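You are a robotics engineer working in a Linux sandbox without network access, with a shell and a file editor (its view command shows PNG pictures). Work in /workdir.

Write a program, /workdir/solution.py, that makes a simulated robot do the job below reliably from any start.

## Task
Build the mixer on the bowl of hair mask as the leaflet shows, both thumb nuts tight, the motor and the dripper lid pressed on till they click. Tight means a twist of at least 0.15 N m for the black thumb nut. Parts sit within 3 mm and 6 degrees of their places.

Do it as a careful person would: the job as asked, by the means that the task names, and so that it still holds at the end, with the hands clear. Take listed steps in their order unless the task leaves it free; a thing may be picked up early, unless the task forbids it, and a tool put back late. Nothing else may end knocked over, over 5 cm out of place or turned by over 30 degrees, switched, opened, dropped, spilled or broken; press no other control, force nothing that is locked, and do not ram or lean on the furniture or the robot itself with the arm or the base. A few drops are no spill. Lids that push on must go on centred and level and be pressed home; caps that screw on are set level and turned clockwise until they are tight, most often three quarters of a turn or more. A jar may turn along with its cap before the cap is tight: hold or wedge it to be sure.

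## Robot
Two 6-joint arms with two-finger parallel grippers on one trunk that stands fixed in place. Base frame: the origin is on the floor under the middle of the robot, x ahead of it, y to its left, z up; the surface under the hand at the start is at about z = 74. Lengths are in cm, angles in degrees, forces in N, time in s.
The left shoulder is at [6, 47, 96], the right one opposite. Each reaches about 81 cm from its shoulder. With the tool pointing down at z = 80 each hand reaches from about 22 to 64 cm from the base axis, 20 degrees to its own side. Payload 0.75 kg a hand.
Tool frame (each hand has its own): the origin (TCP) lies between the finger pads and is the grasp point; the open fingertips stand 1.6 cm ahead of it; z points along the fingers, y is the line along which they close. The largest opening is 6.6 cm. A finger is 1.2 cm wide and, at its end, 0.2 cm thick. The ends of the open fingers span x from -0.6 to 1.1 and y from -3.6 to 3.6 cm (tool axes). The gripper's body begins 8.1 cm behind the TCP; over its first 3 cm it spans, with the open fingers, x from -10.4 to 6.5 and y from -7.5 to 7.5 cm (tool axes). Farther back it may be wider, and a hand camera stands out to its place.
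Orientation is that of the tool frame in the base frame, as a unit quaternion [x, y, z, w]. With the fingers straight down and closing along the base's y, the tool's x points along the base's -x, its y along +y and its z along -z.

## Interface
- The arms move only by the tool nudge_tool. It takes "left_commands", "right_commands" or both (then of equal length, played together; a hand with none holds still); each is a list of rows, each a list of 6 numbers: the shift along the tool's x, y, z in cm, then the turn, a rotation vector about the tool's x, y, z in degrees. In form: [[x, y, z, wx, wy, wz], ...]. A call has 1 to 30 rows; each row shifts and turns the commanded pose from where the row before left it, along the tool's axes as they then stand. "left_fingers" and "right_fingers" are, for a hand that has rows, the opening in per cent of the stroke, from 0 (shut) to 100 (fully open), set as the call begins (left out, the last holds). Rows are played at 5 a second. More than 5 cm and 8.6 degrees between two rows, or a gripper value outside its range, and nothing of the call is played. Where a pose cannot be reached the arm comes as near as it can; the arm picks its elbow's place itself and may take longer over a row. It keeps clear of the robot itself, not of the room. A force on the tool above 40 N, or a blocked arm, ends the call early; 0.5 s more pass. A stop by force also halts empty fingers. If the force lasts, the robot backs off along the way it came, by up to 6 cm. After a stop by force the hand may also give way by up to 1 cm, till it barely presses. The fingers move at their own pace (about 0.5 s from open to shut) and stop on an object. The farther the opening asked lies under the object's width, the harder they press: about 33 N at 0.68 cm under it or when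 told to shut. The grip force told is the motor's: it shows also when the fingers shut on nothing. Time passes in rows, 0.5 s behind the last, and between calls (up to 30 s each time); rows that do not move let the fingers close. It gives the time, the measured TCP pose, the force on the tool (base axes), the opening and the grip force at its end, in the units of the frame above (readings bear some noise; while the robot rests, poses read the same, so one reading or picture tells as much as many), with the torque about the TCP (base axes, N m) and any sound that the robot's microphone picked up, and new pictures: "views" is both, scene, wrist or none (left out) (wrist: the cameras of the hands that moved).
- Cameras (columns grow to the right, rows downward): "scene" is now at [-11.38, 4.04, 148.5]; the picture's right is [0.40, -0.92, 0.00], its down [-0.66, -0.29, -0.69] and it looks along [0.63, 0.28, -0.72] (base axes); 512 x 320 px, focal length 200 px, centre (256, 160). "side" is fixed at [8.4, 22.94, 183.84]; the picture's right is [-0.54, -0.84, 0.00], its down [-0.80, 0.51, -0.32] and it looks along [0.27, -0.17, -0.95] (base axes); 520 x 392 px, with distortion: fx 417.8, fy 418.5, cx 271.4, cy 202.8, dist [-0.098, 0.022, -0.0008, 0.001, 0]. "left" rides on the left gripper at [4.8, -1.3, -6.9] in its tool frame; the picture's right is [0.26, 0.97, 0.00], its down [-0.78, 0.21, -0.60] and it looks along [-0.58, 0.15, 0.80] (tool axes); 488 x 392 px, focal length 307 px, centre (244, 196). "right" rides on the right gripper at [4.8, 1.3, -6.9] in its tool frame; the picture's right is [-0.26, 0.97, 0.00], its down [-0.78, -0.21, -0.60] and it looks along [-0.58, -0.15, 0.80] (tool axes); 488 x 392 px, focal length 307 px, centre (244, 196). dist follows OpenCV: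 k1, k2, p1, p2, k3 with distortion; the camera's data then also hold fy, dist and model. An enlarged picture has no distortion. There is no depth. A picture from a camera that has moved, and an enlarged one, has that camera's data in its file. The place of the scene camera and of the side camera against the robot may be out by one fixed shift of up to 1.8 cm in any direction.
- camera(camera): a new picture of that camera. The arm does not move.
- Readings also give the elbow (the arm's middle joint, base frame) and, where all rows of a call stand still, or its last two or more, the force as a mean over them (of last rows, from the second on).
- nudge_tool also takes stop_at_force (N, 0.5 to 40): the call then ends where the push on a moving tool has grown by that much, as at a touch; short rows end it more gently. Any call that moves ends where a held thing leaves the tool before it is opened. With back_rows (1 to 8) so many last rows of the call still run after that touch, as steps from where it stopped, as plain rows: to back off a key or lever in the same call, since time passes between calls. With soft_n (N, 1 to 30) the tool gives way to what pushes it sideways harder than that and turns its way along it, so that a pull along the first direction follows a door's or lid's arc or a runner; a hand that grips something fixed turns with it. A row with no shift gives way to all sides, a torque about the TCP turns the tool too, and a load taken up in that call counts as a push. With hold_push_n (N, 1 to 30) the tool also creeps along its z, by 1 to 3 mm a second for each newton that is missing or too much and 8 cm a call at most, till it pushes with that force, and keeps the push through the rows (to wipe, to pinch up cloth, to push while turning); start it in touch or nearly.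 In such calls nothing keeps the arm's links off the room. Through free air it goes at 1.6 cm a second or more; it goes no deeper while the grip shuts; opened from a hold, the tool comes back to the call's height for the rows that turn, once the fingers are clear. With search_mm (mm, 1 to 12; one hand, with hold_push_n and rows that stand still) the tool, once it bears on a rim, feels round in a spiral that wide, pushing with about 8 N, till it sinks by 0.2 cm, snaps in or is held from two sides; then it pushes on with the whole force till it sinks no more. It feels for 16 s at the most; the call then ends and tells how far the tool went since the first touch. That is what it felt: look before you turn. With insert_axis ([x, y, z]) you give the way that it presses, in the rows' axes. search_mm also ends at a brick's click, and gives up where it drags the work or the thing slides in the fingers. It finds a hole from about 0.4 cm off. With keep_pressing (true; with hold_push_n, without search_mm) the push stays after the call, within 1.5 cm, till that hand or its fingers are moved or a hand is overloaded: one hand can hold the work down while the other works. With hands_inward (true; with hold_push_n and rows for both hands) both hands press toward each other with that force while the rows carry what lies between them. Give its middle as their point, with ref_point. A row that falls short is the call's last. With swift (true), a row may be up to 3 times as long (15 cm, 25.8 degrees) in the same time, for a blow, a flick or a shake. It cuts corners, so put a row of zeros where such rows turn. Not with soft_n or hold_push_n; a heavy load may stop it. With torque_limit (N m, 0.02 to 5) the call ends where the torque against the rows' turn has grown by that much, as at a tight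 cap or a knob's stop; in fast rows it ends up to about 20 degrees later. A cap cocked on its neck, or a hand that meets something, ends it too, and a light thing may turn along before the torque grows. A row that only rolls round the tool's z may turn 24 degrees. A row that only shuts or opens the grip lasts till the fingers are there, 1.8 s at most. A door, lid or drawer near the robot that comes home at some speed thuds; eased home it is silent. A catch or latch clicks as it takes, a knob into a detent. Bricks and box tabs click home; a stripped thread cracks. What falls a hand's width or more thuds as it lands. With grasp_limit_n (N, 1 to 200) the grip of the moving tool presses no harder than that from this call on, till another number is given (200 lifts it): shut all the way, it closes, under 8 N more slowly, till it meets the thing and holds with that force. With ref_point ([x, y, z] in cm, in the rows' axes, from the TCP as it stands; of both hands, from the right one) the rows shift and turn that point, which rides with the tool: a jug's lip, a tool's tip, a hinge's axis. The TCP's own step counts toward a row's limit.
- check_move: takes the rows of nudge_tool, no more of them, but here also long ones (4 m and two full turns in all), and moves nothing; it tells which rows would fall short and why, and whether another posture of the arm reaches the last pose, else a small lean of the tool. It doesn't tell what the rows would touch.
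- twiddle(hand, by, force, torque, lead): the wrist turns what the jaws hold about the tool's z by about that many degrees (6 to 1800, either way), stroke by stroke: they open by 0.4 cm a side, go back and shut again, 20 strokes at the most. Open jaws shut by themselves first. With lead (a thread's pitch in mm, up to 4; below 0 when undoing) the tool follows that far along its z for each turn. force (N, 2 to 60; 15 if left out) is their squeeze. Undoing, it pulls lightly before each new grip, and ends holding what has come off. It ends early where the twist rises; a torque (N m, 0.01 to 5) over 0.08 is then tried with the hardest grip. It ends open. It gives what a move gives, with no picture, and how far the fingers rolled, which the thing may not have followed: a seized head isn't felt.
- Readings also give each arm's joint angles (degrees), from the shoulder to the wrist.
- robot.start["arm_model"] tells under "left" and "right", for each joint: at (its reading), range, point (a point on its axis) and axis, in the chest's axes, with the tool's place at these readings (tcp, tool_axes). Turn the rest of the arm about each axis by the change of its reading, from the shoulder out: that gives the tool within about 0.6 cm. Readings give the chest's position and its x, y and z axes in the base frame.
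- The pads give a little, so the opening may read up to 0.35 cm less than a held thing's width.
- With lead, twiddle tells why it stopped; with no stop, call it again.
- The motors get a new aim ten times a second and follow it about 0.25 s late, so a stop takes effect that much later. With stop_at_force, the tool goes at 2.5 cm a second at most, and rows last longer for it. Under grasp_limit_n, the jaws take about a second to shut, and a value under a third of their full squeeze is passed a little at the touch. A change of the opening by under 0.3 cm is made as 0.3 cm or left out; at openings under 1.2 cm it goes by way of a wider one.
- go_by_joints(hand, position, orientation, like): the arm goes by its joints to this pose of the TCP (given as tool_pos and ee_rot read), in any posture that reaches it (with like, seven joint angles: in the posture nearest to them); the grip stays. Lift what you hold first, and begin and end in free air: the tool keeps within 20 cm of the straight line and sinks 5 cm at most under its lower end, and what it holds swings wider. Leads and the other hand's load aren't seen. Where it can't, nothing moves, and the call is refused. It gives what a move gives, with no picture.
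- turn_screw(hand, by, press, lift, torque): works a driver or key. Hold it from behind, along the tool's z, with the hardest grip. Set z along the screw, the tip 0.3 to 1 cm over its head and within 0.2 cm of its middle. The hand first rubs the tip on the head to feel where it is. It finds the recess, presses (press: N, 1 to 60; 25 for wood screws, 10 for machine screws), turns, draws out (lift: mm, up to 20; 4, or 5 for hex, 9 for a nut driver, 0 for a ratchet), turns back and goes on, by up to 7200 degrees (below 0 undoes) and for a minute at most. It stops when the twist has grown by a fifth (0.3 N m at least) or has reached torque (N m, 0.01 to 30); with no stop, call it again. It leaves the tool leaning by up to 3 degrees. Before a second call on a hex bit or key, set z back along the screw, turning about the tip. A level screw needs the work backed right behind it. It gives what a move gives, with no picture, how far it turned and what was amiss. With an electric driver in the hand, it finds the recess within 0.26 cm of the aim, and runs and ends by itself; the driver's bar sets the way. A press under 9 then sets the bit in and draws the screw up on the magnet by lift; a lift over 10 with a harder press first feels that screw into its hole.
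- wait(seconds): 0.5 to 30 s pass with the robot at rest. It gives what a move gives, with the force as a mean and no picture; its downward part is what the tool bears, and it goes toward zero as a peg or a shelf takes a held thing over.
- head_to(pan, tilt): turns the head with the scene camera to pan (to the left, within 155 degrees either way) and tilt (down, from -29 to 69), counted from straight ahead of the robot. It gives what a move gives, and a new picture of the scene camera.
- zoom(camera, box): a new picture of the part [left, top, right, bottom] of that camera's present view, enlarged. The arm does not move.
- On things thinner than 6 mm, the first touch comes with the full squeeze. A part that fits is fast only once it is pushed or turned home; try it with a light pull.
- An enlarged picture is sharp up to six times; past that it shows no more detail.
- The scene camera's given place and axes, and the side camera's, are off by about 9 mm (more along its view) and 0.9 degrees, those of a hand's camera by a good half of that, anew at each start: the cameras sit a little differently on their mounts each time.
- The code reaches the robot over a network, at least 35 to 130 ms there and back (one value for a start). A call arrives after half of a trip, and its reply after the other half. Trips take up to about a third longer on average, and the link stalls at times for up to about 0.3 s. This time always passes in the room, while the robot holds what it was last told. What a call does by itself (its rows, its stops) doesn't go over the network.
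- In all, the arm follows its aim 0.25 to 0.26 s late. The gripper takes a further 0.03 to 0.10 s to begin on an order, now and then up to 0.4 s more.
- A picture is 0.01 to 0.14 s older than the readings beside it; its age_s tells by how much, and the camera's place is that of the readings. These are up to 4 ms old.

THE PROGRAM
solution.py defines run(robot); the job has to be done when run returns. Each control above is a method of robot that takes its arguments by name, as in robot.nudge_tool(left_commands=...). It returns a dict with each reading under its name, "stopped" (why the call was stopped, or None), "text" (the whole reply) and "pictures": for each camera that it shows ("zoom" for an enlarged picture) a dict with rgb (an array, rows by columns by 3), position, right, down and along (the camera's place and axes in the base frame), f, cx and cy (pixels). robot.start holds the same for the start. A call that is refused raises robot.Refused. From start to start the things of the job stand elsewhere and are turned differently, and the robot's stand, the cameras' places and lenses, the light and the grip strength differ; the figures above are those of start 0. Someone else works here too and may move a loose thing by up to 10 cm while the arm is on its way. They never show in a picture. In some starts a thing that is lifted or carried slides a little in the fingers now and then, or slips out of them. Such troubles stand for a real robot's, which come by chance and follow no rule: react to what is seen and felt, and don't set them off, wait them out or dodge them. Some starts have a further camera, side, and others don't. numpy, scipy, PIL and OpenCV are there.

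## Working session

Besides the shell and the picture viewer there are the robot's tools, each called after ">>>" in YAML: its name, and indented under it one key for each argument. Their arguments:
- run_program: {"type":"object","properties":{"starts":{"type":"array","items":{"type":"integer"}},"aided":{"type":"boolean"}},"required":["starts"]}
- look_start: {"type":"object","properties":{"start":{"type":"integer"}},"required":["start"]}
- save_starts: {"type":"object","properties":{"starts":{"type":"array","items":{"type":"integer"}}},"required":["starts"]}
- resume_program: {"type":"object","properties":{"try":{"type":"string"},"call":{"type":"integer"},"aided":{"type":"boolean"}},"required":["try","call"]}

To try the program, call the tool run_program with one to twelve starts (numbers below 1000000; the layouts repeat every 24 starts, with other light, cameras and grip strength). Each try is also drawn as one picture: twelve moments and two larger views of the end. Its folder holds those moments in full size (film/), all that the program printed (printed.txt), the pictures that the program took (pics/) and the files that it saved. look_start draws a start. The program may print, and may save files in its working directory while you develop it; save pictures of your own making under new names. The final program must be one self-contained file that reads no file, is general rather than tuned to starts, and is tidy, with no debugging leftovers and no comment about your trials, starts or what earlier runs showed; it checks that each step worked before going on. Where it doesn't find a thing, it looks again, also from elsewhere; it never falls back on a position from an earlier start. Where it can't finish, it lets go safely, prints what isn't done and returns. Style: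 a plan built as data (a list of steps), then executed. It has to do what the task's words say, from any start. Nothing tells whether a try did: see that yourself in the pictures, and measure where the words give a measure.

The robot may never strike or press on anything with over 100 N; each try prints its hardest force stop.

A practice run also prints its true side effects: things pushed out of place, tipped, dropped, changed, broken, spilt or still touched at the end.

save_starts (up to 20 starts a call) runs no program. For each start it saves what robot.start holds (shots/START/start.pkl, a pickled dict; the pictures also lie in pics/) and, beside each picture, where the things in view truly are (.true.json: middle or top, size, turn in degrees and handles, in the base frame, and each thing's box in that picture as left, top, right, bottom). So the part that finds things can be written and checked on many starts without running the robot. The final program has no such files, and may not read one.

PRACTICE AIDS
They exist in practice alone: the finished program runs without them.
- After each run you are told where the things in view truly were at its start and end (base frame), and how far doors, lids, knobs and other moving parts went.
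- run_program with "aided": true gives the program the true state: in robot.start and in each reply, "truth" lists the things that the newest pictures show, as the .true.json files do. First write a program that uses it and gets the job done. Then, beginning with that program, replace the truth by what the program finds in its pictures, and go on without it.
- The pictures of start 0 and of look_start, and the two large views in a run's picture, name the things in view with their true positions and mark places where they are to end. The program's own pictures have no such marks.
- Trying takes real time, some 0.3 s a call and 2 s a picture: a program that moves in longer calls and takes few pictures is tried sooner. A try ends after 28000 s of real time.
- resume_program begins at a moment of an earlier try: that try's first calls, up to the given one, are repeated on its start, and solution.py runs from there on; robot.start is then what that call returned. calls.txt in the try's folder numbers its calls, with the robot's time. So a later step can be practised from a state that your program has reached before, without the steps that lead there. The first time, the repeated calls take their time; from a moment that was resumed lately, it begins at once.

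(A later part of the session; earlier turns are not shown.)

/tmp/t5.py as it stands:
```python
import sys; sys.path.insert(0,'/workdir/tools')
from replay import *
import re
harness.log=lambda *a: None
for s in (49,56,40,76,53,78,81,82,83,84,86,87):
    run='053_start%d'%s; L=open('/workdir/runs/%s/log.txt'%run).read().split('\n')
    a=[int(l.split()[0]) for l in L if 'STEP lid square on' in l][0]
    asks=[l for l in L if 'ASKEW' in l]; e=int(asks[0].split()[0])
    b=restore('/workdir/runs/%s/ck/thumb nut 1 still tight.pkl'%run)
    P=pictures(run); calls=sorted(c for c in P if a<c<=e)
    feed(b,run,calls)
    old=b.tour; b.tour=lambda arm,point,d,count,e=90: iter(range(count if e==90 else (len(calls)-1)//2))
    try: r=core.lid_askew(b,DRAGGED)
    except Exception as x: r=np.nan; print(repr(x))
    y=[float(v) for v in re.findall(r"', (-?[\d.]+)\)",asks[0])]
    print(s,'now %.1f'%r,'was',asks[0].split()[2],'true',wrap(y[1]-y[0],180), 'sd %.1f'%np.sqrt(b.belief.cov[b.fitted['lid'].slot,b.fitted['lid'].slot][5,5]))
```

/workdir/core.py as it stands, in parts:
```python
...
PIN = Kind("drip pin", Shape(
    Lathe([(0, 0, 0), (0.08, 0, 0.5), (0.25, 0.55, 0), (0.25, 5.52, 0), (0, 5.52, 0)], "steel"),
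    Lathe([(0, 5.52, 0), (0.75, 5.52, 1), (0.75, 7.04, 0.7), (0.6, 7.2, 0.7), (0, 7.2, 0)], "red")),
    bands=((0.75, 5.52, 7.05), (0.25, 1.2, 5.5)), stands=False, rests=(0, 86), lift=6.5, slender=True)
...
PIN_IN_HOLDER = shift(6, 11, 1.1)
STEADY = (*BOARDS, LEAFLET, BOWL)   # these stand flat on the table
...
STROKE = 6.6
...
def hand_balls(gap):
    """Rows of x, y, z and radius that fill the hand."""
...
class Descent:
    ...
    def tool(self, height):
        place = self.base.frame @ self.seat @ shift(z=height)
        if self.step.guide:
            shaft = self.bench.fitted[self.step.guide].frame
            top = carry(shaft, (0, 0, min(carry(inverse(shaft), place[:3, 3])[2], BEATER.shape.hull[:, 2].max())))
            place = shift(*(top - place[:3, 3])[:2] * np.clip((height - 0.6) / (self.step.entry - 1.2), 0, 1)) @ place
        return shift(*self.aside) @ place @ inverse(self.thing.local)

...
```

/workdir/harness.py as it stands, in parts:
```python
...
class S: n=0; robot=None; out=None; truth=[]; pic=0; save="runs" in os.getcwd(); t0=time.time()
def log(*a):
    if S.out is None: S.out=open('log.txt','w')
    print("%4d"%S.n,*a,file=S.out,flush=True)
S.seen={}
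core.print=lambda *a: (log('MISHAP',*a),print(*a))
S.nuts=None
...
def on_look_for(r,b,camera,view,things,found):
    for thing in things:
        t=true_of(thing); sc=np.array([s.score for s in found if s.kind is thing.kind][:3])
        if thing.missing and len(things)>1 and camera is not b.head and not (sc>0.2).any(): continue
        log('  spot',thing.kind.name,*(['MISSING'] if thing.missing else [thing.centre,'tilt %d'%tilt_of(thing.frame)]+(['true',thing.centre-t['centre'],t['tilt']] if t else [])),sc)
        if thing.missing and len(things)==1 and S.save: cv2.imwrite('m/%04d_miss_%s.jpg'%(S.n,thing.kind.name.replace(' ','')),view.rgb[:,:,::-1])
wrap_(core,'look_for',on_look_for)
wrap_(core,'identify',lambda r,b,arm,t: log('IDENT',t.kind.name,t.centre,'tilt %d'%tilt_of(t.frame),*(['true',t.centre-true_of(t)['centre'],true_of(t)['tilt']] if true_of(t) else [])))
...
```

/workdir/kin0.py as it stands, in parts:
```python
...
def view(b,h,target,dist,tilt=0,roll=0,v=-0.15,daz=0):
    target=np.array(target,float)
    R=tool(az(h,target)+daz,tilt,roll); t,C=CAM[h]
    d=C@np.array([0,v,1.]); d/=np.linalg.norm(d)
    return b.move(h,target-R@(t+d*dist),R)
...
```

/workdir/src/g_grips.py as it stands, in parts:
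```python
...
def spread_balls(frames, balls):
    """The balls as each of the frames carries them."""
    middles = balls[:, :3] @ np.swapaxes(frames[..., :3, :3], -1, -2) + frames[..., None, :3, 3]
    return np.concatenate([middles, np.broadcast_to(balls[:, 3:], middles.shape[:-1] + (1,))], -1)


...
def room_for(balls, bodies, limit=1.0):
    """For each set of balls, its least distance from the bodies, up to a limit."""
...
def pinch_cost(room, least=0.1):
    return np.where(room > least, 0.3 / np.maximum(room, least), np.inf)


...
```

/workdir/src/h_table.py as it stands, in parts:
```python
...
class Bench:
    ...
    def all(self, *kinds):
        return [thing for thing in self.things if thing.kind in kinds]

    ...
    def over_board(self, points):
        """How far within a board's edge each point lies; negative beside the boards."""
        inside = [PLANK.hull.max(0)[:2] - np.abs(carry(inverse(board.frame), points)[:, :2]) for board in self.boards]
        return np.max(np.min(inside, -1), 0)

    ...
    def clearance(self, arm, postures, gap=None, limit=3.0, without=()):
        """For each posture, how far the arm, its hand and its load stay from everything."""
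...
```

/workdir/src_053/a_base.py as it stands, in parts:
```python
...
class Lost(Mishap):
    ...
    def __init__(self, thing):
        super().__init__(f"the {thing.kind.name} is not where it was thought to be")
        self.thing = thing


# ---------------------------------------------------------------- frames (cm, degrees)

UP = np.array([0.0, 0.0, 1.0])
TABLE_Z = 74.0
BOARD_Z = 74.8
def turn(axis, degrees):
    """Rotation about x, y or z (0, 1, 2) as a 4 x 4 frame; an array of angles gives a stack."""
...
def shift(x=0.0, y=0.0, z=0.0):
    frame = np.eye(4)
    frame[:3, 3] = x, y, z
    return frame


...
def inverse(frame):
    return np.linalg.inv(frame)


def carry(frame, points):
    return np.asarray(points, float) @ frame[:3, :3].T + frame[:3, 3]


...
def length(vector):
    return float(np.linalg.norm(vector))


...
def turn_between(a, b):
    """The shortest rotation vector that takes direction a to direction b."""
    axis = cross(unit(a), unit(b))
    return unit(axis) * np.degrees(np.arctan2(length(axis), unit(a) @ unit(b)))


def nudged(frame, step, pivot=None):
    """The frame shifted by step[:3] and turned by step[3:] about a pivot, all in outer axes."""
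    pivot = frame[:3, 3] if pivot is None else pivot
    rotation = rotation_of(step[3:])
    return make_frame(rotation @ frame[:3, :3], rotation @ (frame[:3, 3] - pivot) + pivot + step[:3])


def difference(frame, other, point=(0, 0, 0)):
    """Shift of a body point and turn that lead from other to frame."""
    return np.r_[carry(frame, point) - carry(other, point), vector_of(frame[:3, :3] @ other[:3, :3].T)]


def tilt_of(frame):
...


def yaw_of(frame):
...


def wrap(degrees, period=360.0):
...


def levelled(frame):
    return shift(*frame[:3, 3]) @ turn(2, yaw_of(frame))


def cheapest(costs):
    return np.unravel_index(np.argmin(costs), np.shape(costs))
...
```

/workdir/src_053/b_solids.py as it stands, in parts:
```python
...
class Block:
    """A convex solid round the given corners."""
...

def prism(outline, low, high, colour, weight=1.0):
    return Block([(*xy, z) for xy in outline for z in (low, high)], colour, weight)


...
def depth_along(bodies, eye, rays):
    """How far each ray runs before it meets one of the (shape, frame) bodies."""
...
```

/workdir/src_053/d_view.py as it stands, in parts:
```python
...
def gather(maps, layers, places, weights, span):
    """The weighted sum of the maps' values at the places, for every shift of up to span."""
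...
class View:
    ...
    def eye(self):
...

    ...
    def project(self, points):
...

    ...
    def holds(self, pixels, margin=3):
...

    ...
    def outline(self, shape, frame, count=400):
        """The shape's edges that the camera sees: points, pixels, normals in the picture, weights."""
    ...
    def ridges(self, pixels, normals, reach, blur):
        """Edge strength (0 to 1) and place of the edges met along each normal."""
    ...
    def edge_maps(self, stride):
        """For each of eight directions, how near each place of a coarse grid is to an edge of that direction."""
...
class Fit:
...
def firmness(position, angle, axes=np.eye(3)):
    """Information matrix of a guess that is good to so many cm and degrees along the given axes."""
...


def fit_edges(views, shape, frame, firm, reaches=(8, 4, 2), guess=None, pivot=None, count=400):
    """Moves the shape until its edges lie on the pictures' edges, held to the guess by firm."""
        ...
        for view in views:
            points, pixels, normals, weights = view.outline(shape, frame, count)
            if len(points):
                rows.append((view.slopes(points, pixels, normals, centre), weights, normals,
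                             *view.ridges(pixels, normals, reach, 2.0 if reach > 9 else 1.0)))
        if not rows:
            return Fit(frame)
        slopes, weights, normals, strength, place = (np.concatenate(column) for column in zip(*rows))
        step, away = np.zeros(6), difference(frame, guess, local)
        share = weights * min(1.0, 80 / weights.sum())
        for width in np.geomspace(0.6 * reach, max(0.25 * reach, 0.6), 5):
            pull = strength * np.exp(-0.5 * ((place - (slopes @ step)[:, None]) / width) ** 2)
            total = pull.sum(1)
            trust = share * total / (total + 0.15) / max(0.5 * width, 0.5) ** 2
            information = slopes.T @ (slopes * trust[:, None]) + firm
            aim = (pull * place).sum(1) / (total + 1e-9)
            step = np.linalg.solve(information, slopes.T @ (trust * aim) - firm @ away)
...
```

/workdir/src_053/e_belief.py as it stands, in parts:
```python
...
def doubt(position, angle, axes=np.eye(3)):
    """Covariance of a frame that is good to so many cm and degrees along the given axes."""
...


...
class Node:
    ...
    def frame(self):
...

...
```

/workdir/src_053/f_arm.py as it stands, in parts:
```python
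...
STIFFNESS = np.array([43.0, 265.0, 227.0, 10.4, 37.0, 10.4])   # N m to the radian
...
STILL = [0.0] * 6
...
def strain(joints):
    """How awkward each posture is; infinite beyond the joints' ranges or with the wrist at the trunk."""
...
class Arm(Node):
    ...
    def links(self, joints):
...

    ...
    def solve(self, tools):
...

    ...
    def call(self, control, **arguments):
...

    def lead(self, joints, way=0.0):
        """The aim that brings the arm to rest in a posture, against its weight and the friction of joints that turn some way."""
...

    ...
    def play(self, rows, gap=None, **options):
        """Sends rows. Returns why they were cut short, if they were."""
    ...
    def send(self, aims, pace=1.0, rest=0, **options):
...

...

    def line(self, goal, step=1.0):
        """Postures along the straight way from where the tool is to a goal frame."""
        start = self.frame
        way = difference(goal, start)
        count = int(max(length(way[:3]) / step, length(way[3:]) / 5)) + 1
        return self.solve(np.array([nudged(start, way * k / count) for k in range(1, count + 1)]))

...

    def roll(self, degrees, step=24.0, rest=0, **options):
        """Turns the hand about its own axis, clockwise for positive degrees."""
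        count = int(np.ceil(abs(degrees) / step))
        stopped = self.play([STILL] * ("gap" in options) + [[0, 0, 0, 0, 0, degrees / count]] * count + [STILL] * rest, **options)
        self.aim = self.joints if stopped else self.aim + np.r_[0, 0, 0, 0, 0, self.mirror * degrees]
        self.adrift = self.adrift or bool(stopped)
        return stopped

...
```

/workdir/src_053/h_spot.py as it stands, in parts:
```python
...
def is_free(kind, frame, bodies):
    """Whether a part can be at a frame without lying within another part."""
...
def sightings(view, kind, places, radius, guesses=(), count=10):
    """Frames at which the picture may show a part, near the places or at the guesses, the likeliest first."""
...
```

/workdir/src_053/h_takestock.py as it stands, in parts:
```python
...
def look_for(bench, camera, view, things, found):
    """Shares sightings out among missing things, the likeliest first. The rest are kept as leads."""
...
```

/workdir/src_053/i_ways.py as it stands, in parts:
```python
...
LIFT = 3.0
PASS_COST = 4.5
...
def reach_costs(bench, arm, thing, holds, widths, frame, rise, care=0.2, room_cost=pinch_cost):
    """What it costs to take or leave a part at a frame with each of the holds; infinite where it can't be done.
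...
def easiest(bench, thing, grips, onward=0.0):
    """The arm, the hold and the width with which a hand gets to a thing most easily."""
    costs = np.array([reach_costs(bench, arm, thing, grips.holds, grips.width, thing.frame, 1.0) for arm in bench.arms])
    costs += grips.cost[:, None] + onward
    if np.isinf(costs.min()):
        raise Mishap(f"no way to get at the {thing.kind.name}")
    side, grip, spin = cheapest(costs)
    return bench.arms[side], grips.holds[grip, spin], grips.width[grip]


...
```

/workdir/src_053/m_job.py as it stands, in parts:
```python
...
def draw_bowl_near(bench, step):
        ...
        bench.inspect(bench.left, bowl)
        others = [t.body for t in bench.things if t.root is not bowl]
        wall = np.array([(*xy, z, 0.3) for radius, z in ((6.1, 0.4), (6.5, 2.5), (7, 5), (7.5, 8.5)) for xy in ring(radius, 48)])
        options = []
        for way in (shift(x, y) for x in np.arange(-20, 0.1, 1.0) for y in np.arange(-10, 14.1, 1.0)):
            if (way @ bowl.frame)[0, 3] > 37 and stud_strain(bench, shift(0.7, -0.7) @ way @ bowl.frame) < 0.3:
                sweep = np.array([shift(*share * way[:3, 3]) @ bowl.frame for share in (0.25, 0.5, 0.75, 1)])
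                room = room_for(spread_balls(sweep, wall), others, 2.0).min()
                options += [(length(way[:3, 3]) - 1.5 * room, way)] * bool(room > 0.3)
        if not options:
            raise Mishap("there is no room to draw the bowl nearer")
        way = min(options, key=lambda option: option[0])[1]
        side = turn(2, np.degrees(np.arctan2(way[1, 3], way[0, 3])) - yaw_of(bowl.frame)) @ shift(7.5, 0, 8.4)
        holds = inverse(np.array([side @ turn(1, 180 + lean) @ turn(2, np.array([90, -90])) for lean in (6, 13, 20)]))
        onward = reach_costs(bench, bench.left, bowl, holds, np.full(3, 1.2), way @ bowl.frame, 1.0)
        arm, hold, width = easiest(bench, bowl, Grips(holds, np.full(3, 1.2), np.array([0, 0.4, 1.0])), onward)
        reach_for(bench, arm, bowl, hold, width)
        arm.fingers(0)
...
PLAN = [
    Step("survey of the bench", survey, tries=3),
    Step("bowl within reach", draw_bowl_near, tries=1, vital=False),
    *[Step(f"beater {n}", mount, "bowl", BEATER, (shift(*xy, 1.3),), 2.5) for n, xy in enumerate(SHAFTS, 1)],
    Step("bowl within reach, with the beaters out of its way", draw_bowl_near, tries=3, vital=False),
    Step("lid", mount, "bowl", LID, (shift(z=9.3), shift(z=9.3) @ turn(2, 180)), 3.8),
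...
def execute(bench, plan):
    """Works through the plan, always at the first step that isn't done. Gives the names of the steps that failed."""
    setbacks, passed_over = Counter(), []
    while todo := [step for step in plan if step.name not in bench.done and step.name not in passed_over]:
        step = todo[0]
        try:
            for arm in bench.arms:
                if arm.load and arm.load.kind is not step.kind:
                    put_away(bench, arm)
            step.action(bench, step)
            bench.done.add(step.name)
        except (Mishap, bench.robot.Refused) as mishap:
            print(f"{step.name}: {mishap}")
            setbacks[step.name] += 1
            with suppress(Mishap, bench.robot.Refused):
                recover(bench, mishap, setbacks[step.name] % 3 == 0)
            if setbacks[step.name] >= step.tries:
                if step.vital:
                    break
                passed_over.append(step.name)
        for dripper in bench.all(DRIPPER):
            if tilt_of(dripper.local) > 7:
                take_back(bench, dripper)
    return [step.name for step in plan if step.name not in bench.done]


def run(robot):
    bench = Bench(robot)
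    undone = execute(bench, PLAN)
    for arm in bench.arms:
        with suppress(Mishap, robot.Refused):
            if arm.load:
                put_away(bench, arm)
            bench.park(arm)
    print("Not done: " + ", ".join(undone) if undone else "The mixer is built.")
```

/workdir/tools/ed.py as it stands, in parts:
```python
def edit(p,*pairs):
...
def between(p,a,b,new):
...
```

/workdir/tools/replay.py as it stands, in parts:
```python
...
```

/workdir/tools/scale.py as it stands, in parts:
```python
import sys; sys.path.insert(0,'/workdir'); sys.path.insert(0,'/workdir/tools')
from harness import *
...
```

```bash
cd /workdir && cat > tools/lint.py <<'E'
import ast,sys,re,collections
src=open('/workdir/core.py').read(); tree=ast.parse(src)
names=collections.Counter(n.id for n in ast.walk(tree) if isinstance(n,ast.Name) and isinstance(n.ctx,ast.Load))
attrs=collections.Counter(n.attr for n in ast.walk(tree) if isinstance(n,ast.Attribute) and isinstance(n.ctx,ast.Load))
for n in tree.body:
    if isinstance(n,(ast.Import,ast.ImportFrom)):
        for a in n.names:
            if not names[a.asname or a.name]: print('unused import',a.name)
    elif isinstance(n,(ast.FunctionDef,ast.ClassDef)):
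        if not names[n.name]: print('unused',n.name)
        if isinstance(n,ast.ClassDef):
            for m in n.body:
                if isinstance(m,ast.FunctionDef) and not m.name.startswith('__') and not attrs[m.name]: print('unused method',n.name,m.name)
                if isinstance(m,ast.AnnAssign) and not attrs[m.target.id]: print('unused field',n.name,m.target.id)
    elif isinstance(n,ast.Assign):
        for t in ast.walk(n.targets[0]):
            if isinstance(t,ast.Name) and not names[t.id]: print('unused const',t.id)
for n in ast.walk(tree):
    if isinstance(n,ast.Attribute) and isinstance(n.ctx,ast.Store) and not attrs[n.attr]: print('attr never read',n.attr,n.lineno)
    if isinstance(n,ast.FunctionDef):
        loads={x.id for x in ast.walk(n) if isinstance(x,ast.Name) and isinstance(x.ctx,ast.Load)}
        stores={x.id for x in ast.walk(n) if isinstance(x,ast.Name) and isinstance(x.ctx,ast.Store)}|{a.arg for a in n.args.args}
        for s in stores-loads-{'_','self'}: print('local unused',n.name,s)
import builtins
defined={x.id for x in ast.walk(tree) if isinstance(x,ast.Name) and isinstance(x.ctx,ast.Store)}|{x.name for x in ast.walk(tree) if isinstance(x,(ast.FunctionDef,ast.ClassDef,ast.ExceptHandler))}|{x.arg for x in ast.walk(tree) if isinstance(x,ast.arg)}|{(a.asname or a.name) for x in ast.walk(tree) if isinstance(x,(ast.Import,ast.ImportFrom)) for a in x.names}|set(dir(builtins))
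print('undefined',set(names)-defined)
# default parameters that no call sets
calls=collections.defaultdict(list)
for n in ast.walk(tree):
    if isinstance(n,ast.Call): calls[getattr(n.func,'id',None) or getattr(n.func,'attr',None)].append(n)
for n in ast.walk(tree):
    if isinstance(n,ast.FunctionDef) and n.args.defaults and calls[n.name]:
        args=[a.arg for a in n.args.args if a.arg!='self']
        for k,a in enumerate(args):
            if k>=len(args)-len(n.args.defaults) and not any(len(c.args)>k or any(isinstance(x,ast.Starred) for x in c.args) or any(kw.arg in(a,None) for kw in c.keywords) for c in calls[n.name]): print('default never set',n.name,a)
L=[len(l) for l in src.split('\n')]
print('lines',len(L),{w:sum(l>w for l in L) for w in (120,130,140,145,150)})
E
python3 tools/lint.py; grep -n "#" core.py | grep -v "^[0-9]*:# ---" | cut -c1-160 | wc -l; head -16 core.py
```

```text
unused import islice
unused levelled
unused run
local unused look_for view
local unused survey step
local unused draw_bowl_near step
undefined set()
default never set prism weight
default never set firmness axes
default never set fit_edges pivot
default never set fit_edges count
default never set line step
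lines 2788 {120: 115, 130: 46, 140: 14, 145: 3, 150: 1}
43
from collections import Counter
from contextlib import contextmanager, suppress
from dataclasses import dataclass, field
from functools import cache
from itertools import islice, product

import cv2
import numpy as np
from scipy.spatial import ConvexHull, cKDTree
from scipy.spatial.transform import Rotation

cv2.setNumThreads(1)


class Mishap(Exception):
    """A step went wrong in a way that another try may mend."""
```

```bash
cd /workdir && cp -r src src_054pre && python3 /tmp/t5.py > /tmp/t5_before.txt; grep -n "fit_edges(\|firmness(\|look_for(" src/*.py harness.py | cut -c1-190; awk 'length>128 {print FILENAME":"FNR": "$0}' src/*.py
```

```text
src/d_view.py:190:def firmness(position, angle, axes=np.eye(3)):
src/d_view.py:196:def fit_edges(views, shape, frame, firm, reaches=(8, 4, 2), guess=None, pivot=None, count=400):
src/h_spot.py:55:    firm = firmness((1.0, 1.0, 1.0), (0.5, 0.5, 10) if kind in STEADY else 12)
src/h_spot.py:56:    fit = fit_edges([view], shape, frame, firm, (26, 18, 12, 8, 4, 2) if size > 100 else (8, 6, 4, 2) if size > 40 else (4, 3, 2))
src/h_table.py:112:        fits = [fit_edges([view], shape, start, firm, reaches, frame) for start in starts]
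src/h_table.py:114:            fits.append(fit_edges([view], shape, frame, firm, (6, 4, 2)))
src/h_takestock.py:34:def look_for(bench, camera, view, things, found):
src/h_takestock.py:65:                look_for(bench, camera, view, [thing], found)
src/h_takestock.py:74:        look_for(bench, camera, view, missing, found)
harness.py:83:def on_look_for(r,b,camera,view,things,found):
src/b_solids.py:141:                 keep &= np.linalg.norm(points[:, :2] + (eye - points)[:, :2] * (depth - level) / (eye[2] + depth), axis=1) < wide
src/c_parts.py:42:     Lathe([(0, 0, 0), (6.3, 0, 0.5), (7.8, 8.0, 1), (7.8, 8.6, 1), (7.8, 8.8, 0.2), (7.4, 8.8, 0.2), (6.4, 1.5, 0), (0, 1.5, 0)],
src/c_parts.py:45:     *[Lathe([(0, 2.13, 0), (0.3, 2.13, 1), (0.3, 3.52, 2), (0.14, 3.72, 3), (0, 3.72, 0)], "steel", shift(x, y), 2) for x, y in SHAFTS]),
src/c_parts.py:48:     Lathe([(0, 0, 0), (0.63, 0, 1), (0.63, 2.55, 0.5), (0.3, 3.03, 0.3), (0.3, 10.27, 1), (0.17, 10.4, 2), (0, 10.4, 0)], "steel"),
src/c_parts.py:49:     *[rod(carry(turn(2, a), p), carry(turn(2, a), q), 0.095, "steel", 0.5) for a in (0, 90, 180, 270) for p, q in zip(WIRE, WIRE[1:])]),
src/c_parts.py:57:     Lathe([(0.323, 0, 0.5), (0.637, 0, 0.5), (0.757, 0.12, 0.5), (0.757, 0.49, 0.5), (1.1, 0.49, 1), (1.1, 1.4, 1), (0.323, 1.4, 1)], "grey")),
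src/c_parts.py:60:     *toothed(28, 2.02, 2.33, 0.7, "orange"), Lathe([(0.323, 0.7, 0), (0.9, 0.7, 1), (0.9, 1.6, 2), (0.323, 1.6, 2)], "orange", outline=2)),
src/c_parts.py:71:     Lathe([(0.328, 0.1, 0.5), (0.44, 0, 0.5), (0.717, 0, 1), (0.717, 0.706, 0.5), (0.98, 0.706, 0.3), (1.08, 0.81, 0.7), (1.08, 2.0, 1),
src/c_parts.py:75:     Lathe([(0, 0.8, 0), (1.09, 0.8, 0), (1.09, 0, 0.7), (2.045, 0, 0.5), (2.2, 0.155, 0.7), (2.2, 6.21, 0), (0, 6.21, 0)], "cream"),
src/c_parts.py:85:     Lathe([(0.282, 0, 1), (1.46, 0, 1), (1.55, 0.12, 0), (1.55, 0.5, 0), (2.0, 0.5, 1), (2.0, 1.5, 1), (0.485, 1.5, 1.5), (0.282, 1.3, 1.5)], "white")),
src/c_parts.py:92: PEG_BOARD = Kind("board with pegs", Shape(PLANK, *[rod((x, -11, 0.8), (x, -11, 2.8), 0.28, "wood", 6) for x in (2, 9.5)]), period=360, keyed=True)
src/c_parts.py:94:     PLANK, box((-10.6, -7.4), (9.4, 12.6), (0.8, 2.2), "wood", 3), box((4.9, 7.1), (9.9, 12.1), (0.8, 6.6), "wood", 3)), period=360, keyed=True)
src/c_parts.py:95: LEAFLET = Kind("leaflet", Shape(*[Block([(x, y, z) for y in (-21, 21) for x, z in ((0, 0), (13.5, 26.5), (back, 0))], "white", weight)
src/c_parts.py:100: STOCK = (*BOARDS, LEAFLET, BOWL, LID, COVER, MOTOR, DRIPPER, ORANGE, ORANGE, BLUE, PIN, CAP, NUT, NUT, BUSH, BUSH, BEATER, BEATER)
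src/c_parts.py:105: FINGER = ((TIP, -0.155, 0.837, 0.0, 0.156), (-3.0, -1.83, 1.75, 0.47, 2.21), (-4.4, -2.3, 2.1, 0.6, 3.1), (-8.1, -2.0, 2.6, 0.6, 3.4))
src/c_parts.py:118:     return Shape(*finger_blocks(gap, FINGER[:2], 0.04), *finger_blocks(gap, FINGER[1:], 0.1), *[box(*sides, "black") for sides in PALM])
src/d_view.py:123:         return np.array([gather(self.edge_maps(stride), bins[some], pixels[some] / stride, weights[some] / (weights[some].sum() + 2), span)
src/d_view.py:132:         return float(votes.max()), nudged(frame, np.r_[0, 0, 0, turn_between(centre - self.eye, ray)], self.eye) if votes.any() else frame
src/d_view.py:165:         open_view = depth_along(self.screens, self.eye, rays) > np.minimum(depths.min(0), length(carry(frame, shape.centre) - self.eye))
src/e_belief.py:106:         """Allows for the ways in which it may have moved: between the pads, or along what carries it, but never as far as its twin."""
src/f_arm.py:112:         return links[np.arange(6), :3, [2, 1, 1, 0, 1, 0]] * np.where([1, 0, 0, 1, 0, 1], self.mirror, 1)[:, None], links[:, :3, 3]
src/f_arm.py:142:         """The aim that brings the arm to rest in a posture, against its weight and the friction of joints that turn some way."""
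src/f_arm.py:154:         effort = np.maximum.reduce([np.linalg.norm(steps[:, :3, 3], axis=1) / 3.5, np.linalg.norm(vector_of(steps[:, :3, :3]), axis=1) / 6.5,
src/f_arm.py:227:         return self.send([self.lead(joints, np.sign(onward) * (np.abs(onward) > 0.1)) + np.degrees(torque / STIFFNESS)], 0.25, 1)
src/f_arm.py:232:         stopped = self.play([STILL] * ("gap" in options) + [[0, 0, 0, 0, 0, degrees / count]] * count + [STILL] * rest, **options)
src/f_arm.py:250:                 self.call("go_by_joints", hand=self.side, position=tool[:3, 3].tolist(), like=np.insert(self.joints, 2, 0).tolist(),
src/g_grips.py:93:     best = [(grasped + 0.01 * shallow).argmax(), (np.minimum(grasped, enough) + 0.1 * shallow).argmax(), tips.argmax(), tips.argmin()]
src/g_grips.py:132:     return np.array([pinch_cost(room_to_pass(grips, holds[0], width, 6).max(1), 0.2) for holds, width in zip(grips.holds, grips.width)])
src/h_spot.py:56:     fit = fit_edges([view], shape, frame, firm, (26, 18, 12, 8, 4, 2) if size > 100 else (8, 6, 4, 2) if size > 40 else (4, 3, 2))
src/h_spot.py:74:     columns, rows = np.clip(view.project(list(product(range(70, 86, 2), range(-50, -10, 2), (TABLE_Z,)))), 0, view.size - 1).astype(int).T
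src/h_spot.py:96:             if len(chosen) < count and all(length(way) > 0.3 * kind.shape.radius for way in apart) and is_free(kind, hunch.frame, screens):
src/h_table.py:101:             starts = [nudged(start, np.r_[0, 0, 0, frame[:3, :2] @ way], carry(frame, shape.centre)) for start in starts for way in leans]
src/h_table.py:110:         loose = scale * (min(sideways, 0.1) + np.radians(min(lean, 6)) * shape.radius + 0.01 * np.sqrt(np.trace(unsure[:3, :3])) * shape.radius)
src/h_table.py:199:                 way = np.vstack([np.linspace(a, b, n, endpoint=False) for a, b, n in zip(corners, corners[1:], counts)] + [goal])
src/h_takestock.py:4: RIVALS = ((HOLDER_BOARD,), (PEG_BOARD,), (LEAFLET,), (BOWL, LID, COVER, MOTOR, DRIPPER), (ORANGE, BLUE, CAP, NUT, BUSH, PIN), (BEATER,))
src/h_takestock.py:19:     level = BOARD_Z if kind not in STEADY and inside[0] > 0 and (inside.min() > 0 or abs(wrap(tilt_of(frame), 90)) < 8) else TABLE_Z
src/h_takestock.py:40:         return seen.score - (0.25 if camera is bench.head else 0.04) * np.clip((astray - 22) / 20, 0, 1) - 0.0001 * astray - 0.08 * doubted
src/h_takestock.py:48:                 if not is_free(thing.kind, thing.frame, [twin.body for twin in bench.all(thing.kind) if twin is not thing and not twin.missing]):
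src/h_takestock.py:62:             if view.holds(view.project(carry(thing.frame, thing.kind.shape.hull))).all() and view.outline(*thing.body)[3].sum() > 0.75 * whole:
src/h_takestock.py:72:             held = [seen for seen in sightings(view, PIN, [], 0, [bench.boards[0].frame @ PIN_IN_HOLDER] * (kind is PIN)) if seen.score > 0.35]
src/h_takestock.py:80:     points = [home] + sorted(map(np.array, product((32, 46, 60), range(-34, 72, 15), (BOARD_Z,))), key=lambda point: length(home - point))
src/h_takestock.py:176:     return abs(bottom - np.clip(bottom, BOARD_Z if inside.min() > 0.3 else TABLE_Z, BOARD_Z if inside.max() > -0.3 else TABLE_Z))
src/h_takestock.py:191:             if len(guesses) < 3 + 2 * len(looks) and all(length(other[:3, 2] - seen.frame[:3, 2]) > 0.15 for _, other in guesses):
src/i_ways.py:46:     """Those of the holds in which the pads, once centred on the whole part or on its wall, meet faces that would not slip out."""
src/i_ways.py:56:             found += [([hold], width, 15 * (np.ptp(outer) - np.ptp(inner)) + 100 / len(inner) + pinch_cost(room))] * bool(room > 0.1)
src/i_ways.py:63:     """The arm, the hold and the width of some grip on a thing that lies awkwardly, by drawing lots and improving on the best."""
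src/i_ways.py:72:         costs = [reach_costs(bench, arm, thing, grips.holds, grips.width, thing.frame, 1.0, 0.2, lambda room: 10 * np.maximum(0.6 - room, 0))
src/i_ways.py:75:         holds = np.vstack([best, [nudged(hold, spread * random.normal(0, (0.3, 0.3, 0.3, 4, 4, 4)), PAD) for hold in best for _ in range(80)]])
src/i_ways.py:112:         if np.isfinite(strain(postures)).all() and ((bench.over_board((shifts @ np.r_[thing.centre, 1])[:, :3]) > 0) == level).all():
src/i_ways.py:113:             if room_for(spread_balls(shifts, balls), others).min() > 0 and bench.clearance(arm, postures, without=[thing]).min() > 0.1:
src/i_ways.py:116:     costs = [min(reach_costs(bench, hand, thing, grips.holds, grips.width, way @ thing.frame, LIFT).min() for hand in bench.arms) for way in ways]
src/i_ways.py:123:     """For each arm and grip, the cost of the rest of a part's way: straight to its seat, by the other hand, or by a stop on the bench."""
src/i_ways.py:140:                 cost[usable] = reach_costs(self.bench, arm, self.thing, holds[usable], widths[usable], base @ seat, self.step.entry + 2, 1.0)
src/i_ways.py:152:                 onward = [STAGE_COST + min((stop[arm] + self.grips.cost + self.rest[arm]).min() for arm in arms) for stop in stops]
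src/i_ways.py:155:                     self.rest[arm] = np.min([self.rest[arm], passed, *[stop[arm] + rest for stop, rest in zip(stops, onward)]], 0)
src/i_ways.py:166:         return (self.bench.arms[side], self.grips.holds[grip, spin], self.grips.width[grip]) if np.isfinite(costs.min()) else None
src/i_ways.py:184:                 moves.append((costs.min() + PASS_COST, "pass", [(self.grips.holds[k, 2 * s], self.grips.width[k]) for k, s in best]))
src/j_hands.py:108:     costs = [reach_costs(bench, arm, thing, thing.local @ inverse(frames), np.full(len(frames), arm.width), spot, LIFT)[:, 0] + extra + rank / 2
src/j_hands.py:149:         mine, theirs = giver.solve(np.array([tools, tools @ shift(z=-5)])), taker.solve(np.array([others, others @ shift(z=-5)]))
src/j_hands.py:154:             balls = np.vstack([spread_balls(tools[k], hand_balls(STROKE)), spread_balls(others[k] @ shift(z=-5), hand_balls(STROKE))])
src/k_fit.py:172:     while arm.rolled < SWING + 8 and twists[-1] < WELL_TIGHT and (len(twists) < 7 or max(twists[-4:]) > max(twists[:-4]) + 0.03):
src/m_job.py:18:         wall = np.array([(*xy, z, 0.3) for radius, z in ((6.1, 0.4), (6.5, 2.5), (7, 5), (7.5, 8.5)) for xy in ring(radius, 48)])
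src/m_job.py:166:     *[Step(f"orange gear {n}", mount, "lid", ORANGE, (shift(*xy, 0.91),), 1.6, guide=f"beater {n}") for n, xy in enumerate(SHAFTS, 1)],
```

```bash
cd /workdir && python3 - <<'E'
import sys; sys.path.insert(0,'/workdir/tools')
from ed import edit,between
edit('src/a_base.py',
("from collections import Counter\n",'''"""Builds the mixer on the bowl of hair mask.

Every part has a simple solid model. Its edges are fitted to the pictures, and one Kalman filter joins these
measurements with the errors of the arms and the cameras. The job is the list PLAN at the end of this file:
each step checks its own outcome, and after a mishap the hands get clear, look again and take the step anew.
"""

from collections import Counter
'''),
("import islice, product","import product"),
('''def levelled(frame):
    return shift(*frame[:3, 3]) @ turn(2, yaw_of(frame))


''',''))
edit('src/b_solids.py',
('''def prism(outline, low, high, colour, weight=1.0):
    return Block([(*xy, z) for xy in outline for z in (low, high)], colour, weight)''','''def prism(outline, low, high, colour):
    return Block([(*xy, z) for xy in outline for z in (low, high)], colour)'''),
('''                keep &= np.linalg.norm(points[:, :2] + (eye - points)[:, :2] * (depth - level) / (eye[2] + depth), axis=1) < wide
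''','''                passing = points + (eye - points) * (depth - level) / (eye[2] + depth)
                keep &= np.linalg.norm(passing[:, :2], axis=1) < wide
'''))
between('src/d_view.py','def firmness(','        step, away = np.zeros(6)','''def fit_edges(view, shape, frame, firm, reaches, guess=None):
    """Moves the shape until its edges lie on the picture's edges, held to the guess by the information matrix firm."""
    guess = frame if guess is None else guess
    for reach in reaches:
        centre = carry(frame, shape.centre)
        points, pixels, normals, weights = view.outline(shape, frame)
        if not len(points):
            return Fit(frame)
        slopes = view.slopes(points, pixels, normals, centre)
        strength, place = view.ridges(pixels, normals, reach, 2.0 if reach > 9 else 1.0)
''')
edit('src/d_view.py',("difference(frame, guess, local)","difference(frame, guess, shape.centre)"),
('''        return np.array([gather(self.edge_maps(stride), bins[some], pixels[some] / stride, weights[some] / (weights[some].sum() + 2), span)
''','''        maps = self.edge_maps(stride)
        return np.array([gather(maps, bins[some], pixels[some] / stride, weights[some] / (weights[some].sum() + 2), span)
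'''),
('''        return float(votes.max()), nudged(frame, np.r_[0, 0, 0, turn_between(centre - self.eye, ray)], self.eye) if votes.any() else frame
''','''        swing = np.r_[0, 0, 0, turn_between(centre - self.eye, ray)]
        return float(votes.max()), nudged(frame, swing, self.eye) if votes.any() else frame
'''),
('''        open_view = depth_along(self.screens, self.eye, rays) > np.minimum(depths.min(0), length(carry(frame, shape.centre) - self.eye))
''','''        far = np.minimum(depths.min(0), length(carry(frame, shape.centre) - self.eye))
        open_view = depth_along(self.screens, self.eye, rays) > far
'''))
edit('src/h_spot.py',
('''    firm = firmness((1.0, 1.0, 1.0), (0.5, 0.5, 10) if kind in STEADY else 12)
    fit = fit_edges([view], shape, frame, firm, (26, 18, 12, 8, 4, 2) if size > 100 else (8, 6, 4, 2) if size > 40 else (4, 3, 2))
''','''    firm = np.linalg.inv(doubt(1.0, (0.5, 0.5, 10) if kind in STEADY else 12))
    reaches = (26, 18, 12, 8, 4, 2) if size > 100 else (8, 6, 4, 2) if size > 40 else (4, 3, 2)
    fit = fit_edges(view, shape, frame, firm, reaches)
'''),
('''    columns, rows = np.clip(view.project(list(product(range(70, 86, 2), range(-50, -10, 2), (TABLE_Z,)))), 0, view.size - 1).astype(int).T
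''','''    bare = list(product(range(70, 86, 2), range(-50, -10, 2), (TABLE_Z,)))
    columns, rows = np.clip(view.project(bare), 0, view.size - 1).astype(int).T
'''),
('''            if len(chosen) < count and all(length(way) > 0.3 * kind.shape.radius for way in apart) and is_free(kind, hunch.frame, screens):
''','''            novel = all(length(way) > 0.3 * kind.shape.radius for way in apart)
            if len(chosen) < count and novel and is_free(kind, hunch.frame, screens):
'''))
edit('src/h_table.py',("fit_edges([view], shape, start,","fit_edges(view, shape, start,"),("fit_edges([view], shape, frame,","fit_edges(view, shape, frame,"),
('''        loose = scale * (min(sideways, 0.1) + np.radians(min(lean, 6)) * shape.radius + 0.01 * np.sqrt(np.trace(unsure[:3, :3])) * shape.radius)
''','''        warp = np.radians(min(lean, 6)) + 0.01 * np.sqrt(np.trace(unsure[:3, :3]))
        loose = scale * (min(sideways, 0.1) + warp * shape.radius)
'''))
edit('src/h_takestock.py',("def look_for(bench, camera, view, things, found)","def look_for(bench, camera, things, found)"),
("look_for(bench, camera, view, [thing], found)","look_for(bench, camera, [thing], found)"),
("look_for(bench, camera, view, missing, found)","look_for(bench, camera, missing, found)"),
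('''    level = BOARD_Z if kind not in STEADY and inside[0] > 0 and (inside.min() > 0 or abs(wrap(tilt_of(frame), 90)) < 8) else TABLE_Z
''','''    on_board = kind not in STEADY and inside[0] > 0 and (inside.min() > 0 or abs(wrap(tilt_of(frame), 90)) < 8)
    level = BOARD_Z if on_board else TABLE_Z
'''),
('''        return seen.score - (0.25 if camera is bench.head else 0.04) * np.clip((astray - 22) / 20, 0, 1) - 0.0001 * astray - 0.08 * doubted
''','''        unlikely = (0.25 if camera is bench.head else 0.04) * np.clip((astray - 22) / 20, 0, 1) + 0.0001 * astray
        return seen.score - unlikely - 0.08 * doubted
'''),
('''                if not is_free(thing.kind, thing.frame, [twin.body for twin in bench.all(thing.kind) if twin is not thing and not twin.missing]):
''','''                twins = [twin.body for twin in bench.all(thing.kind) if twin is not thing and not twin.missing]
                if not is_free(thing.kind, thing.frame, twins):
'''),
('''            if view.holds(view.project(carry(thing.frame, thing.kind.shape.hull))).all() and view.outline(*thing.body)[3].sum() > 0.75 * whole:
''','''            in_picture = view.holds(view.project(carry(thing.frame, thing.kind.shape.hull))).all()
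            if in_picture and view.outline(*thing.body)[3].sum() > 0.75 * whole:
'''),
('''            held = [seen for seen in sightings(view, PIN, [], 0, [bench.boards[0].frame @ PIN_IN_HOLDER] * (kind is PIN)) if seen.score > 0.35]
''','''            holder = [bench.boards[0].frame @ PIN_IN_HOLDER] * (kind is PIN)
            held = [seen for seen in sightings(view, PIN, [], 0, holder) if seen.score > 0.35]
'''),
('''    points = [home] + sorted(map(np.array, product((32, 46, 60), range(-34, 72, 15), (BOARD_Z,))), key=lambda point: length(home - point))
''','''    grid = map(np.array, product((32, 46, 60), range(-34, 72, 15), (BOARD_Z,)))
    points = [home] + sorted(grid, key=lambda point: length(home - point))
'''),
('''            if len(guesses) < 3 + 2 * len(looks) and all(length(other[:3, 2] - seen.frame[:3, 2]) > 0.15 for _, other in guesses):
''','''            novel = all(length(other[:3, 2] - seen.frame[:3, 2]) > 0.15 for _, other in guesses)
            if len(guesses) < 3 + 2 * len(looks) and novel:
'''))
edit('harness.py',("def on_look_for(r,b,camera,view,things,found):","def on_look_for(r,b,camera,things,found):"),
("""        if thing.missing and len(things)==1 and S.save: cv2.imwrite('m/%04d_miss_%s.jpg'%(S.n,thing.kind.name.replace(' ','')),view.rgb[:,:,::-1])
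""",""),
("core.print=lambda *a: (log('MISHAP',*a),print(*a))","import traceback\ncore.print=lambda *a: (log('MISHAP',*a),print(*a),isinstance(sys.exc_info()[1],(ValueError,LookupError)) and (log(traceback.format_exc()),print(traceback.format_exc())))"))
edit('src/e_belief.py',('"""Allows for the ways in which it may have moved: between the pads, or along what carries it, but never as far as its twin."""','"""Allows for the ways in which it may have moved: between the pads or along its carrier, but never as far as its twin."""'))
edit('src/f_arm.py',("def line(self, goal, step=1.0):","def line(self, goal):"),("max(length(way[:3]) / step,","max(length(way[:3]),"),
('''        return links[np.arange(6), :3, [2, 1, 1, 0, 1, 0]] * np.where([1, 0, 0, 1, 0, 1], self.mirror, 1)[:, None], links[:, :3, 3]
''','''        sense = np.where([1, 0, 0, 1, 0, 1], self.mirror, 1)
        return links[np.arange(6), :3, [2, 1, 1, 0, 1, 0]] * sense[:, None], links[:, :3, 3]
'''),
('''        return self.send([self.lead(joints, np.sign(onward) * (np.abs(onward) > 0.1)) + np.degrees(torque / STIFFNESS)], 0.25, 1)
''','''        aim = self.lead(joints, np.sign(onward) * (np.abs(onward) > 0.1)) + np.degrees(torque / STIFFNESS)
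        return self.send([aim], 0.25, 1)
'''),
('''        stopped = self.play([STILL] * ("gap" in options) + [[0, 0, 0, 0, 0, degrees / count]] * count + [STILL] * rest, **options)
''','''        stopped = self.play([[0, 0, 0, 0, 0, degrees / count]] * count, **options)
'''),("def roll(self, degrees, step=24.0, rest=0, **options)","def roll(self, degrees, step=24.0, **options)"),
('''                self.call("go_by_joints", hand=self.side, position=tool[:3, 3].tolist(), like=np.insert(self.joints, 2, 0).tolist(),
''','''                self.call("go_by_joints", hand=self.side, like=np.insert(self.joints, 2, 0).tolist(), position=tool[:3, 3].tolist(),
'''))
edit('src/g_grips.py',('''    best = [(grasped + 0.01 * shallow).argmax(), (np.minimum(grasped, enough) + 0.1 * shallow).argmax(), tips.argmax(), tips.argmin()]
''','''    best = [merit.argmax() for merit in (grasped + 0.01 * shallow, np.minimum(grasped, enough) + 0.1 * shallow, tips, -tips)]
'''))
edit('src/i_ways.py',
('''            found += [([hold], width, 15 * (np.ptp(outer) - np.ptp(inner)) + 100 / len(inner) + pinch_cost(room))] * bool(room > 0.1)
''','''            if room > 0.1:
                found.append(([hold], width, 15 * (np.ptp(outer) - np.ptp(inner)) + 100 / len(inner) + pinch_cost(room)))
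'''),
('''        if np.isfinite(strain(postures)).all() and ((bench.over_board((shifts @ np.r_[thing.centre, 1])[:, :3]) > 0) == level).all():
            if room_for(spread_balls(shifts, balls), others).min() > 0 and bench.clearance(arm, postures, without=[thing]).min() > 0.1:
''','''        stays_level = ((bench.over_board((shifts @ np.r_[thing.centre, 1])[:, :3]) > 0) == level).all()
        if np.isfinite(strain(postures)).all() and stays_level and room_for(spread_balls(shifts, balls), others).min() > 0:
            if bench.clearance(arm, postures, without=[thing]).min() > 0.1:
'''),
('"""For each arm and grip, the cost of the rest of a part\'s way: straight to its seat, by the other hand, or by a stop on the bench."""','"""For each arm and grip, the cost of the rest of a part\'s way: direct, by the other hand, or by a stop on the bench."""'),
('''        return (self.bench.arms[side], self.grips.holds[grip, spin], self.grips.width[grip]) if np.isfinite(costs.min()) else None
''','''        if np.isinf(costs.min()):
            return None
        return self.bench.arms[side], self.grips.holds[grip, spin], self.grips.width[grip]
'''),
('''                moves.append((costs.min() + PASS_COST, "pass", [(self.grips.holds[k, 2 * s], self.grips.width[k]) for k, s in best]))
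''','''                options = [(self.grips.holds[k, 2 * s], self.grips.width[k]) for k, s in best]
                moves.append((costs.min() + PASS_COST, "pass", options))
'''),
('''                cost[usable] = reach_costs(self.bench, arm, self.thing, holds[usable], widths[usable], base @ seat, self.step.entry + 2, 1.0)
''','''                cost[usable] = reach_costs(self.bench, arm, self.thing, holds[usable], widths[usable], base @ seat,
                                           self.step.entry + 2, 1.0)
'''))
edit('src/j_hands.py',
('''    costs = [reach_costs(bench, arm, thing, thing.local @ inverse(frames), np.full(len(frames), arm.width), spot, LIFT)[:, 0] + extra + rank / 2
             for rank, spot in enumerate(spots)]
''','''    holds, widths = thing.local @ inverse(frames), np.full(len(frames), arm.width)
    costs = [reach_costs(bench, arm, thing, holds, widths, spot, LIFT)[:, 0] + extra + rank / 2 for rank, spot in enumerate(spots)]
'''),
('''        mine, theirs = giver.solve(np.array([tools, tools @ shift(z=-5)])), taker.solve(np.array([others, others @ shift(z=-5)]))
''','''        mine = giver.solve(np.array([tools, tools @ shift(z=-5)]))
        theirs = taker.solve(np.array([others, others @ shift(z=-5)]))
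'''),
('''            balls = np.vstack([spread_balls(tools[k], hand_balls(STROKE)), spread_balls(others[k] @ shift(z=-5), hand_balls(STROKE))])
''','''            balls = np.vstack(spread_balls(np.array([tools[k], others[k] @ shift(z=-5)]), hand_balls(STROKE)))
'''))
edit('src/m_job.py',
('''                options += [(length(way[:3, 3]) - 1.5 * room, way)] * bool(room > 0.3)
''','''                if room > 0.3:
                    options.append((length(way[:3, 3]) - 1.5 * room, way))
'''),
("except (Mishap, bench.robot.Refused) as mishap:","except (*TROUBLES, bench.robot.Refused) as mishap:"),
("with suppress(Mishap, bench.robot.Refused):","with suppress(*TROUBLES, bench.robot.Refused):"),
("with suppress(Mishap, robot.Refused):","with suppress(*TROUBLES, robot.Refused):"))
edit('src/a_base.py',('''        self.thing = thing

''','''        self.thing = thing


TROUBLES = (Mishap, ValueError, LookupError)   # a picture that shows nothing useful can also upset the arithmetic

'''))
E
grep -n "\.roll(" src/*.py | grep -v np.roll | cut -c1-150; python3 tools/build.py; python3 tools/lint.py;  awk 'length>130 {print FILENAME":"FNR": "$0}' src/*.py
```

```text
src/k_fit.py:193:            stopped = arm.roll(SWING - arm.rolled, 24 if height > 0.3 else 7, torque_limit=0.1)
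src/k_fit.py:212:    arm.roll(-SWING - arm.rolled)
src/k_fit.py:248:        arm.roll(-SWING - arm.rolled)
unused run
local unused survey step
local unused draw_bowl_near step
undefined set()
lines 2809 {120: 92, 130: 24, 140: 8, 145: 3, 150: 1}
src/c_parts.py:45:     *[Lathe([(0, 2.13, 0), (0.3, 2.13, 1), (0.3, 3.52, 2), (0.14, 3.72, 3), (0, 3.72, 0)], "steel", shift(x, y), 2) for x, y in SHAFTS]),
src/c_parts.py:48:     Lathe([(0, 0, 0), (0.63, 0, 1), (0.63, 2.55, 0.5), (0.3, 3.03, 0.3), (0.3, 10.27, 1), (0.17, 10.4, 2), (0, 10.4, 0)], "steel"),
src/c_parts.py:49:     *[rod(carry(turn(2, a), p), carry(turn(2, a), q), 0.095, "steel", 0.5) for a in (0, 90, 180, 270) for p, q in zip(WIRE, WIRE[1:])]),
src/c_parts.py:57:     Lathe([(0.323, 0, 0.5), (0.637, 0, 0.5), (0.757, 0.12, 0.5), (0.757, 0.49, 0.5), (1.1, 0.49, 1), (1.1, 1.4, 1), (0.323, 1.4, 1)], "grey")),
src/c_parts.py:60:     *toothed(28, 2.02, 2.33, 0.7, "orange"), Lathe([(0.323, 0.7, 0), (0.9, 0.7, 1), (0.9, 1.6, 2), (0.323, 1.6, 2)], "orange", outline=2)),
src/c_parts.py:71:     Lathe([(0.328, 0.1, 0.5), (0.44, 0, 0.5), (0.717, 0, 1), (0.717, 0.706, 0.5), (0.98, 0.706, 0.3), (1.08, 0.81, 0.7), (1.08, 2.0, 1),
src/c_parts.py:75:     Lathe([(0, 0.8, 0), (1.09, 0.8, 0), (1.09, 0, 0.7), (2.045, 0, 0.5), (2.2, 0.155, 0.7), (2.2, 6.21, 0), (0, 6.21, 0)], "cream"),
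src/c_parts.py:85:     Lathe([(0.282, 0, 1), (1.46, 0, 1), (1.55, 0.12, 0), (1.55, 0.5, 0), (2.0, 0.5, 1), (2.0, 1.5, 1), (0.485, 1.5, 1.5), (0.282, 1.3, 1.5)], "white")),
src/c_parts.py:92: PEG_BOARD = Kind("board with pegs", Shape(PLANK, *[rod((x, -11, 0.8), (x, -11, 2.8), 0.28, "wood", 6) for x in (2, 9.5)]), period=360, keyed=True)
src/c_parts.py:94:     PLANK, box((-10.6, -7.4), (9.4, 12.6), (0.8, 2.2), "wood", 3), box((4.9, 7.1), (9.9, 12.1), (0.8, 6.6), "wood", 3)), period=360, keyed=True)
src/c_parts.py:95: LEAFLET = Kind("leaflet", Shape(*[Block([(x, y, z) for y in (-21, 21) for x, z in ((0, 0), (13.5, 26.5), (back, 0))], "white", weight)
src/c_parts.py:105: FINGER = ((TIP, -0.155, 0.837, 0.0, 0.156), (-3.0, -1.83, 1.75, 0.47, 2.21), (-4.4, -2.3, 2.1, 0.6, 3.1), (-8.1, -2.0, 2.6, 0.6, 3.4))
src/c_parts.py:118:     return Shape(*finger_blocks(gap, FINGER[:2], 0.04), *finger_blocks(gap, FINGER[1:], 0.1), *[box(*sides, "black") for sides in PALM])
src/f_arm.py:155:         effort = np.maximum.reduce([np.linalg.norm(steps[:, :3, 3], axis=1) / 3.5, np.linalg.norm(vector_of(steps[:, :3, :3]), axis=1) / 6.5,
src/f_arm.py:252:                 self.call("go_by_joints", hand=self.side, like=np.insert(self.joints, 2, 0).tolist(), position=tool[:3, 3].tolist(),
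src/g_grips.py:132:     return np.array([pinch_cost(room_to_pass(grips, holds[0], width, 6).max(1), 0.2) for holds, width in zip(grips.holds, grips.width)])
src/h_table.py:101:             starts = [nudged(start, np.r_[0, 0, 0, frame[:3, :2] @ way], carry(frame, shape.centre)) for start in starts for way in leans]
src/h_takestock.py:4: RIVALS = ((HOLDER_BOARD,), (PEG_BOARD,), (LEAFLET,), (BOWL, LID, COVER, MOTOR, DRIPPER), (ORANGE, BLUE, CAP, NUT, BUSH, PIN), (BEATER,))
src/i_ways.py:73:         costs = [reach_costs(bench, arm, thing, grips.holds, grips.width, thing.frame, 1.0, 0.2, lambda room: 10 * np.maximum(0.6 - room, 0))
src/i_ways.py:76:         holds = np.vstack([best, [nudged(hold, spread * random.normal(0, (0.3, 0.3, 0.3, 4, 4, 4)), PAD) for hold in best for _ in range(80)]])
src/i_ways.py:118:     costs = [min(reach_costs(bench, hand, thing, grips.holds, grips.width, way @ thing.frame, LIFT).min() for hand in bench.arms) for way in ways]
src/i_ways.py:155:                 onward = [STAGE_COST + min((stop[arm] + self.grips.cost + self.rest[arm]).min() for arm in arms) for stop in stops]
src/j_hands.py:109:     costs = [reach_costs(bench, arm, thing, holds, widths, spot, LIFT)[:, 0] + extra + rank / 2 for rank, spot in enumerate(spots)]
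src/m_job.py:167:     *[Step(f"orange gear {n}", mount, "lid", ORANGE, (shift(*xy, 0.91),), 1.6, guide=f"beater {n}") for n, xy in enumerate(SHAFTS, 1)],
```

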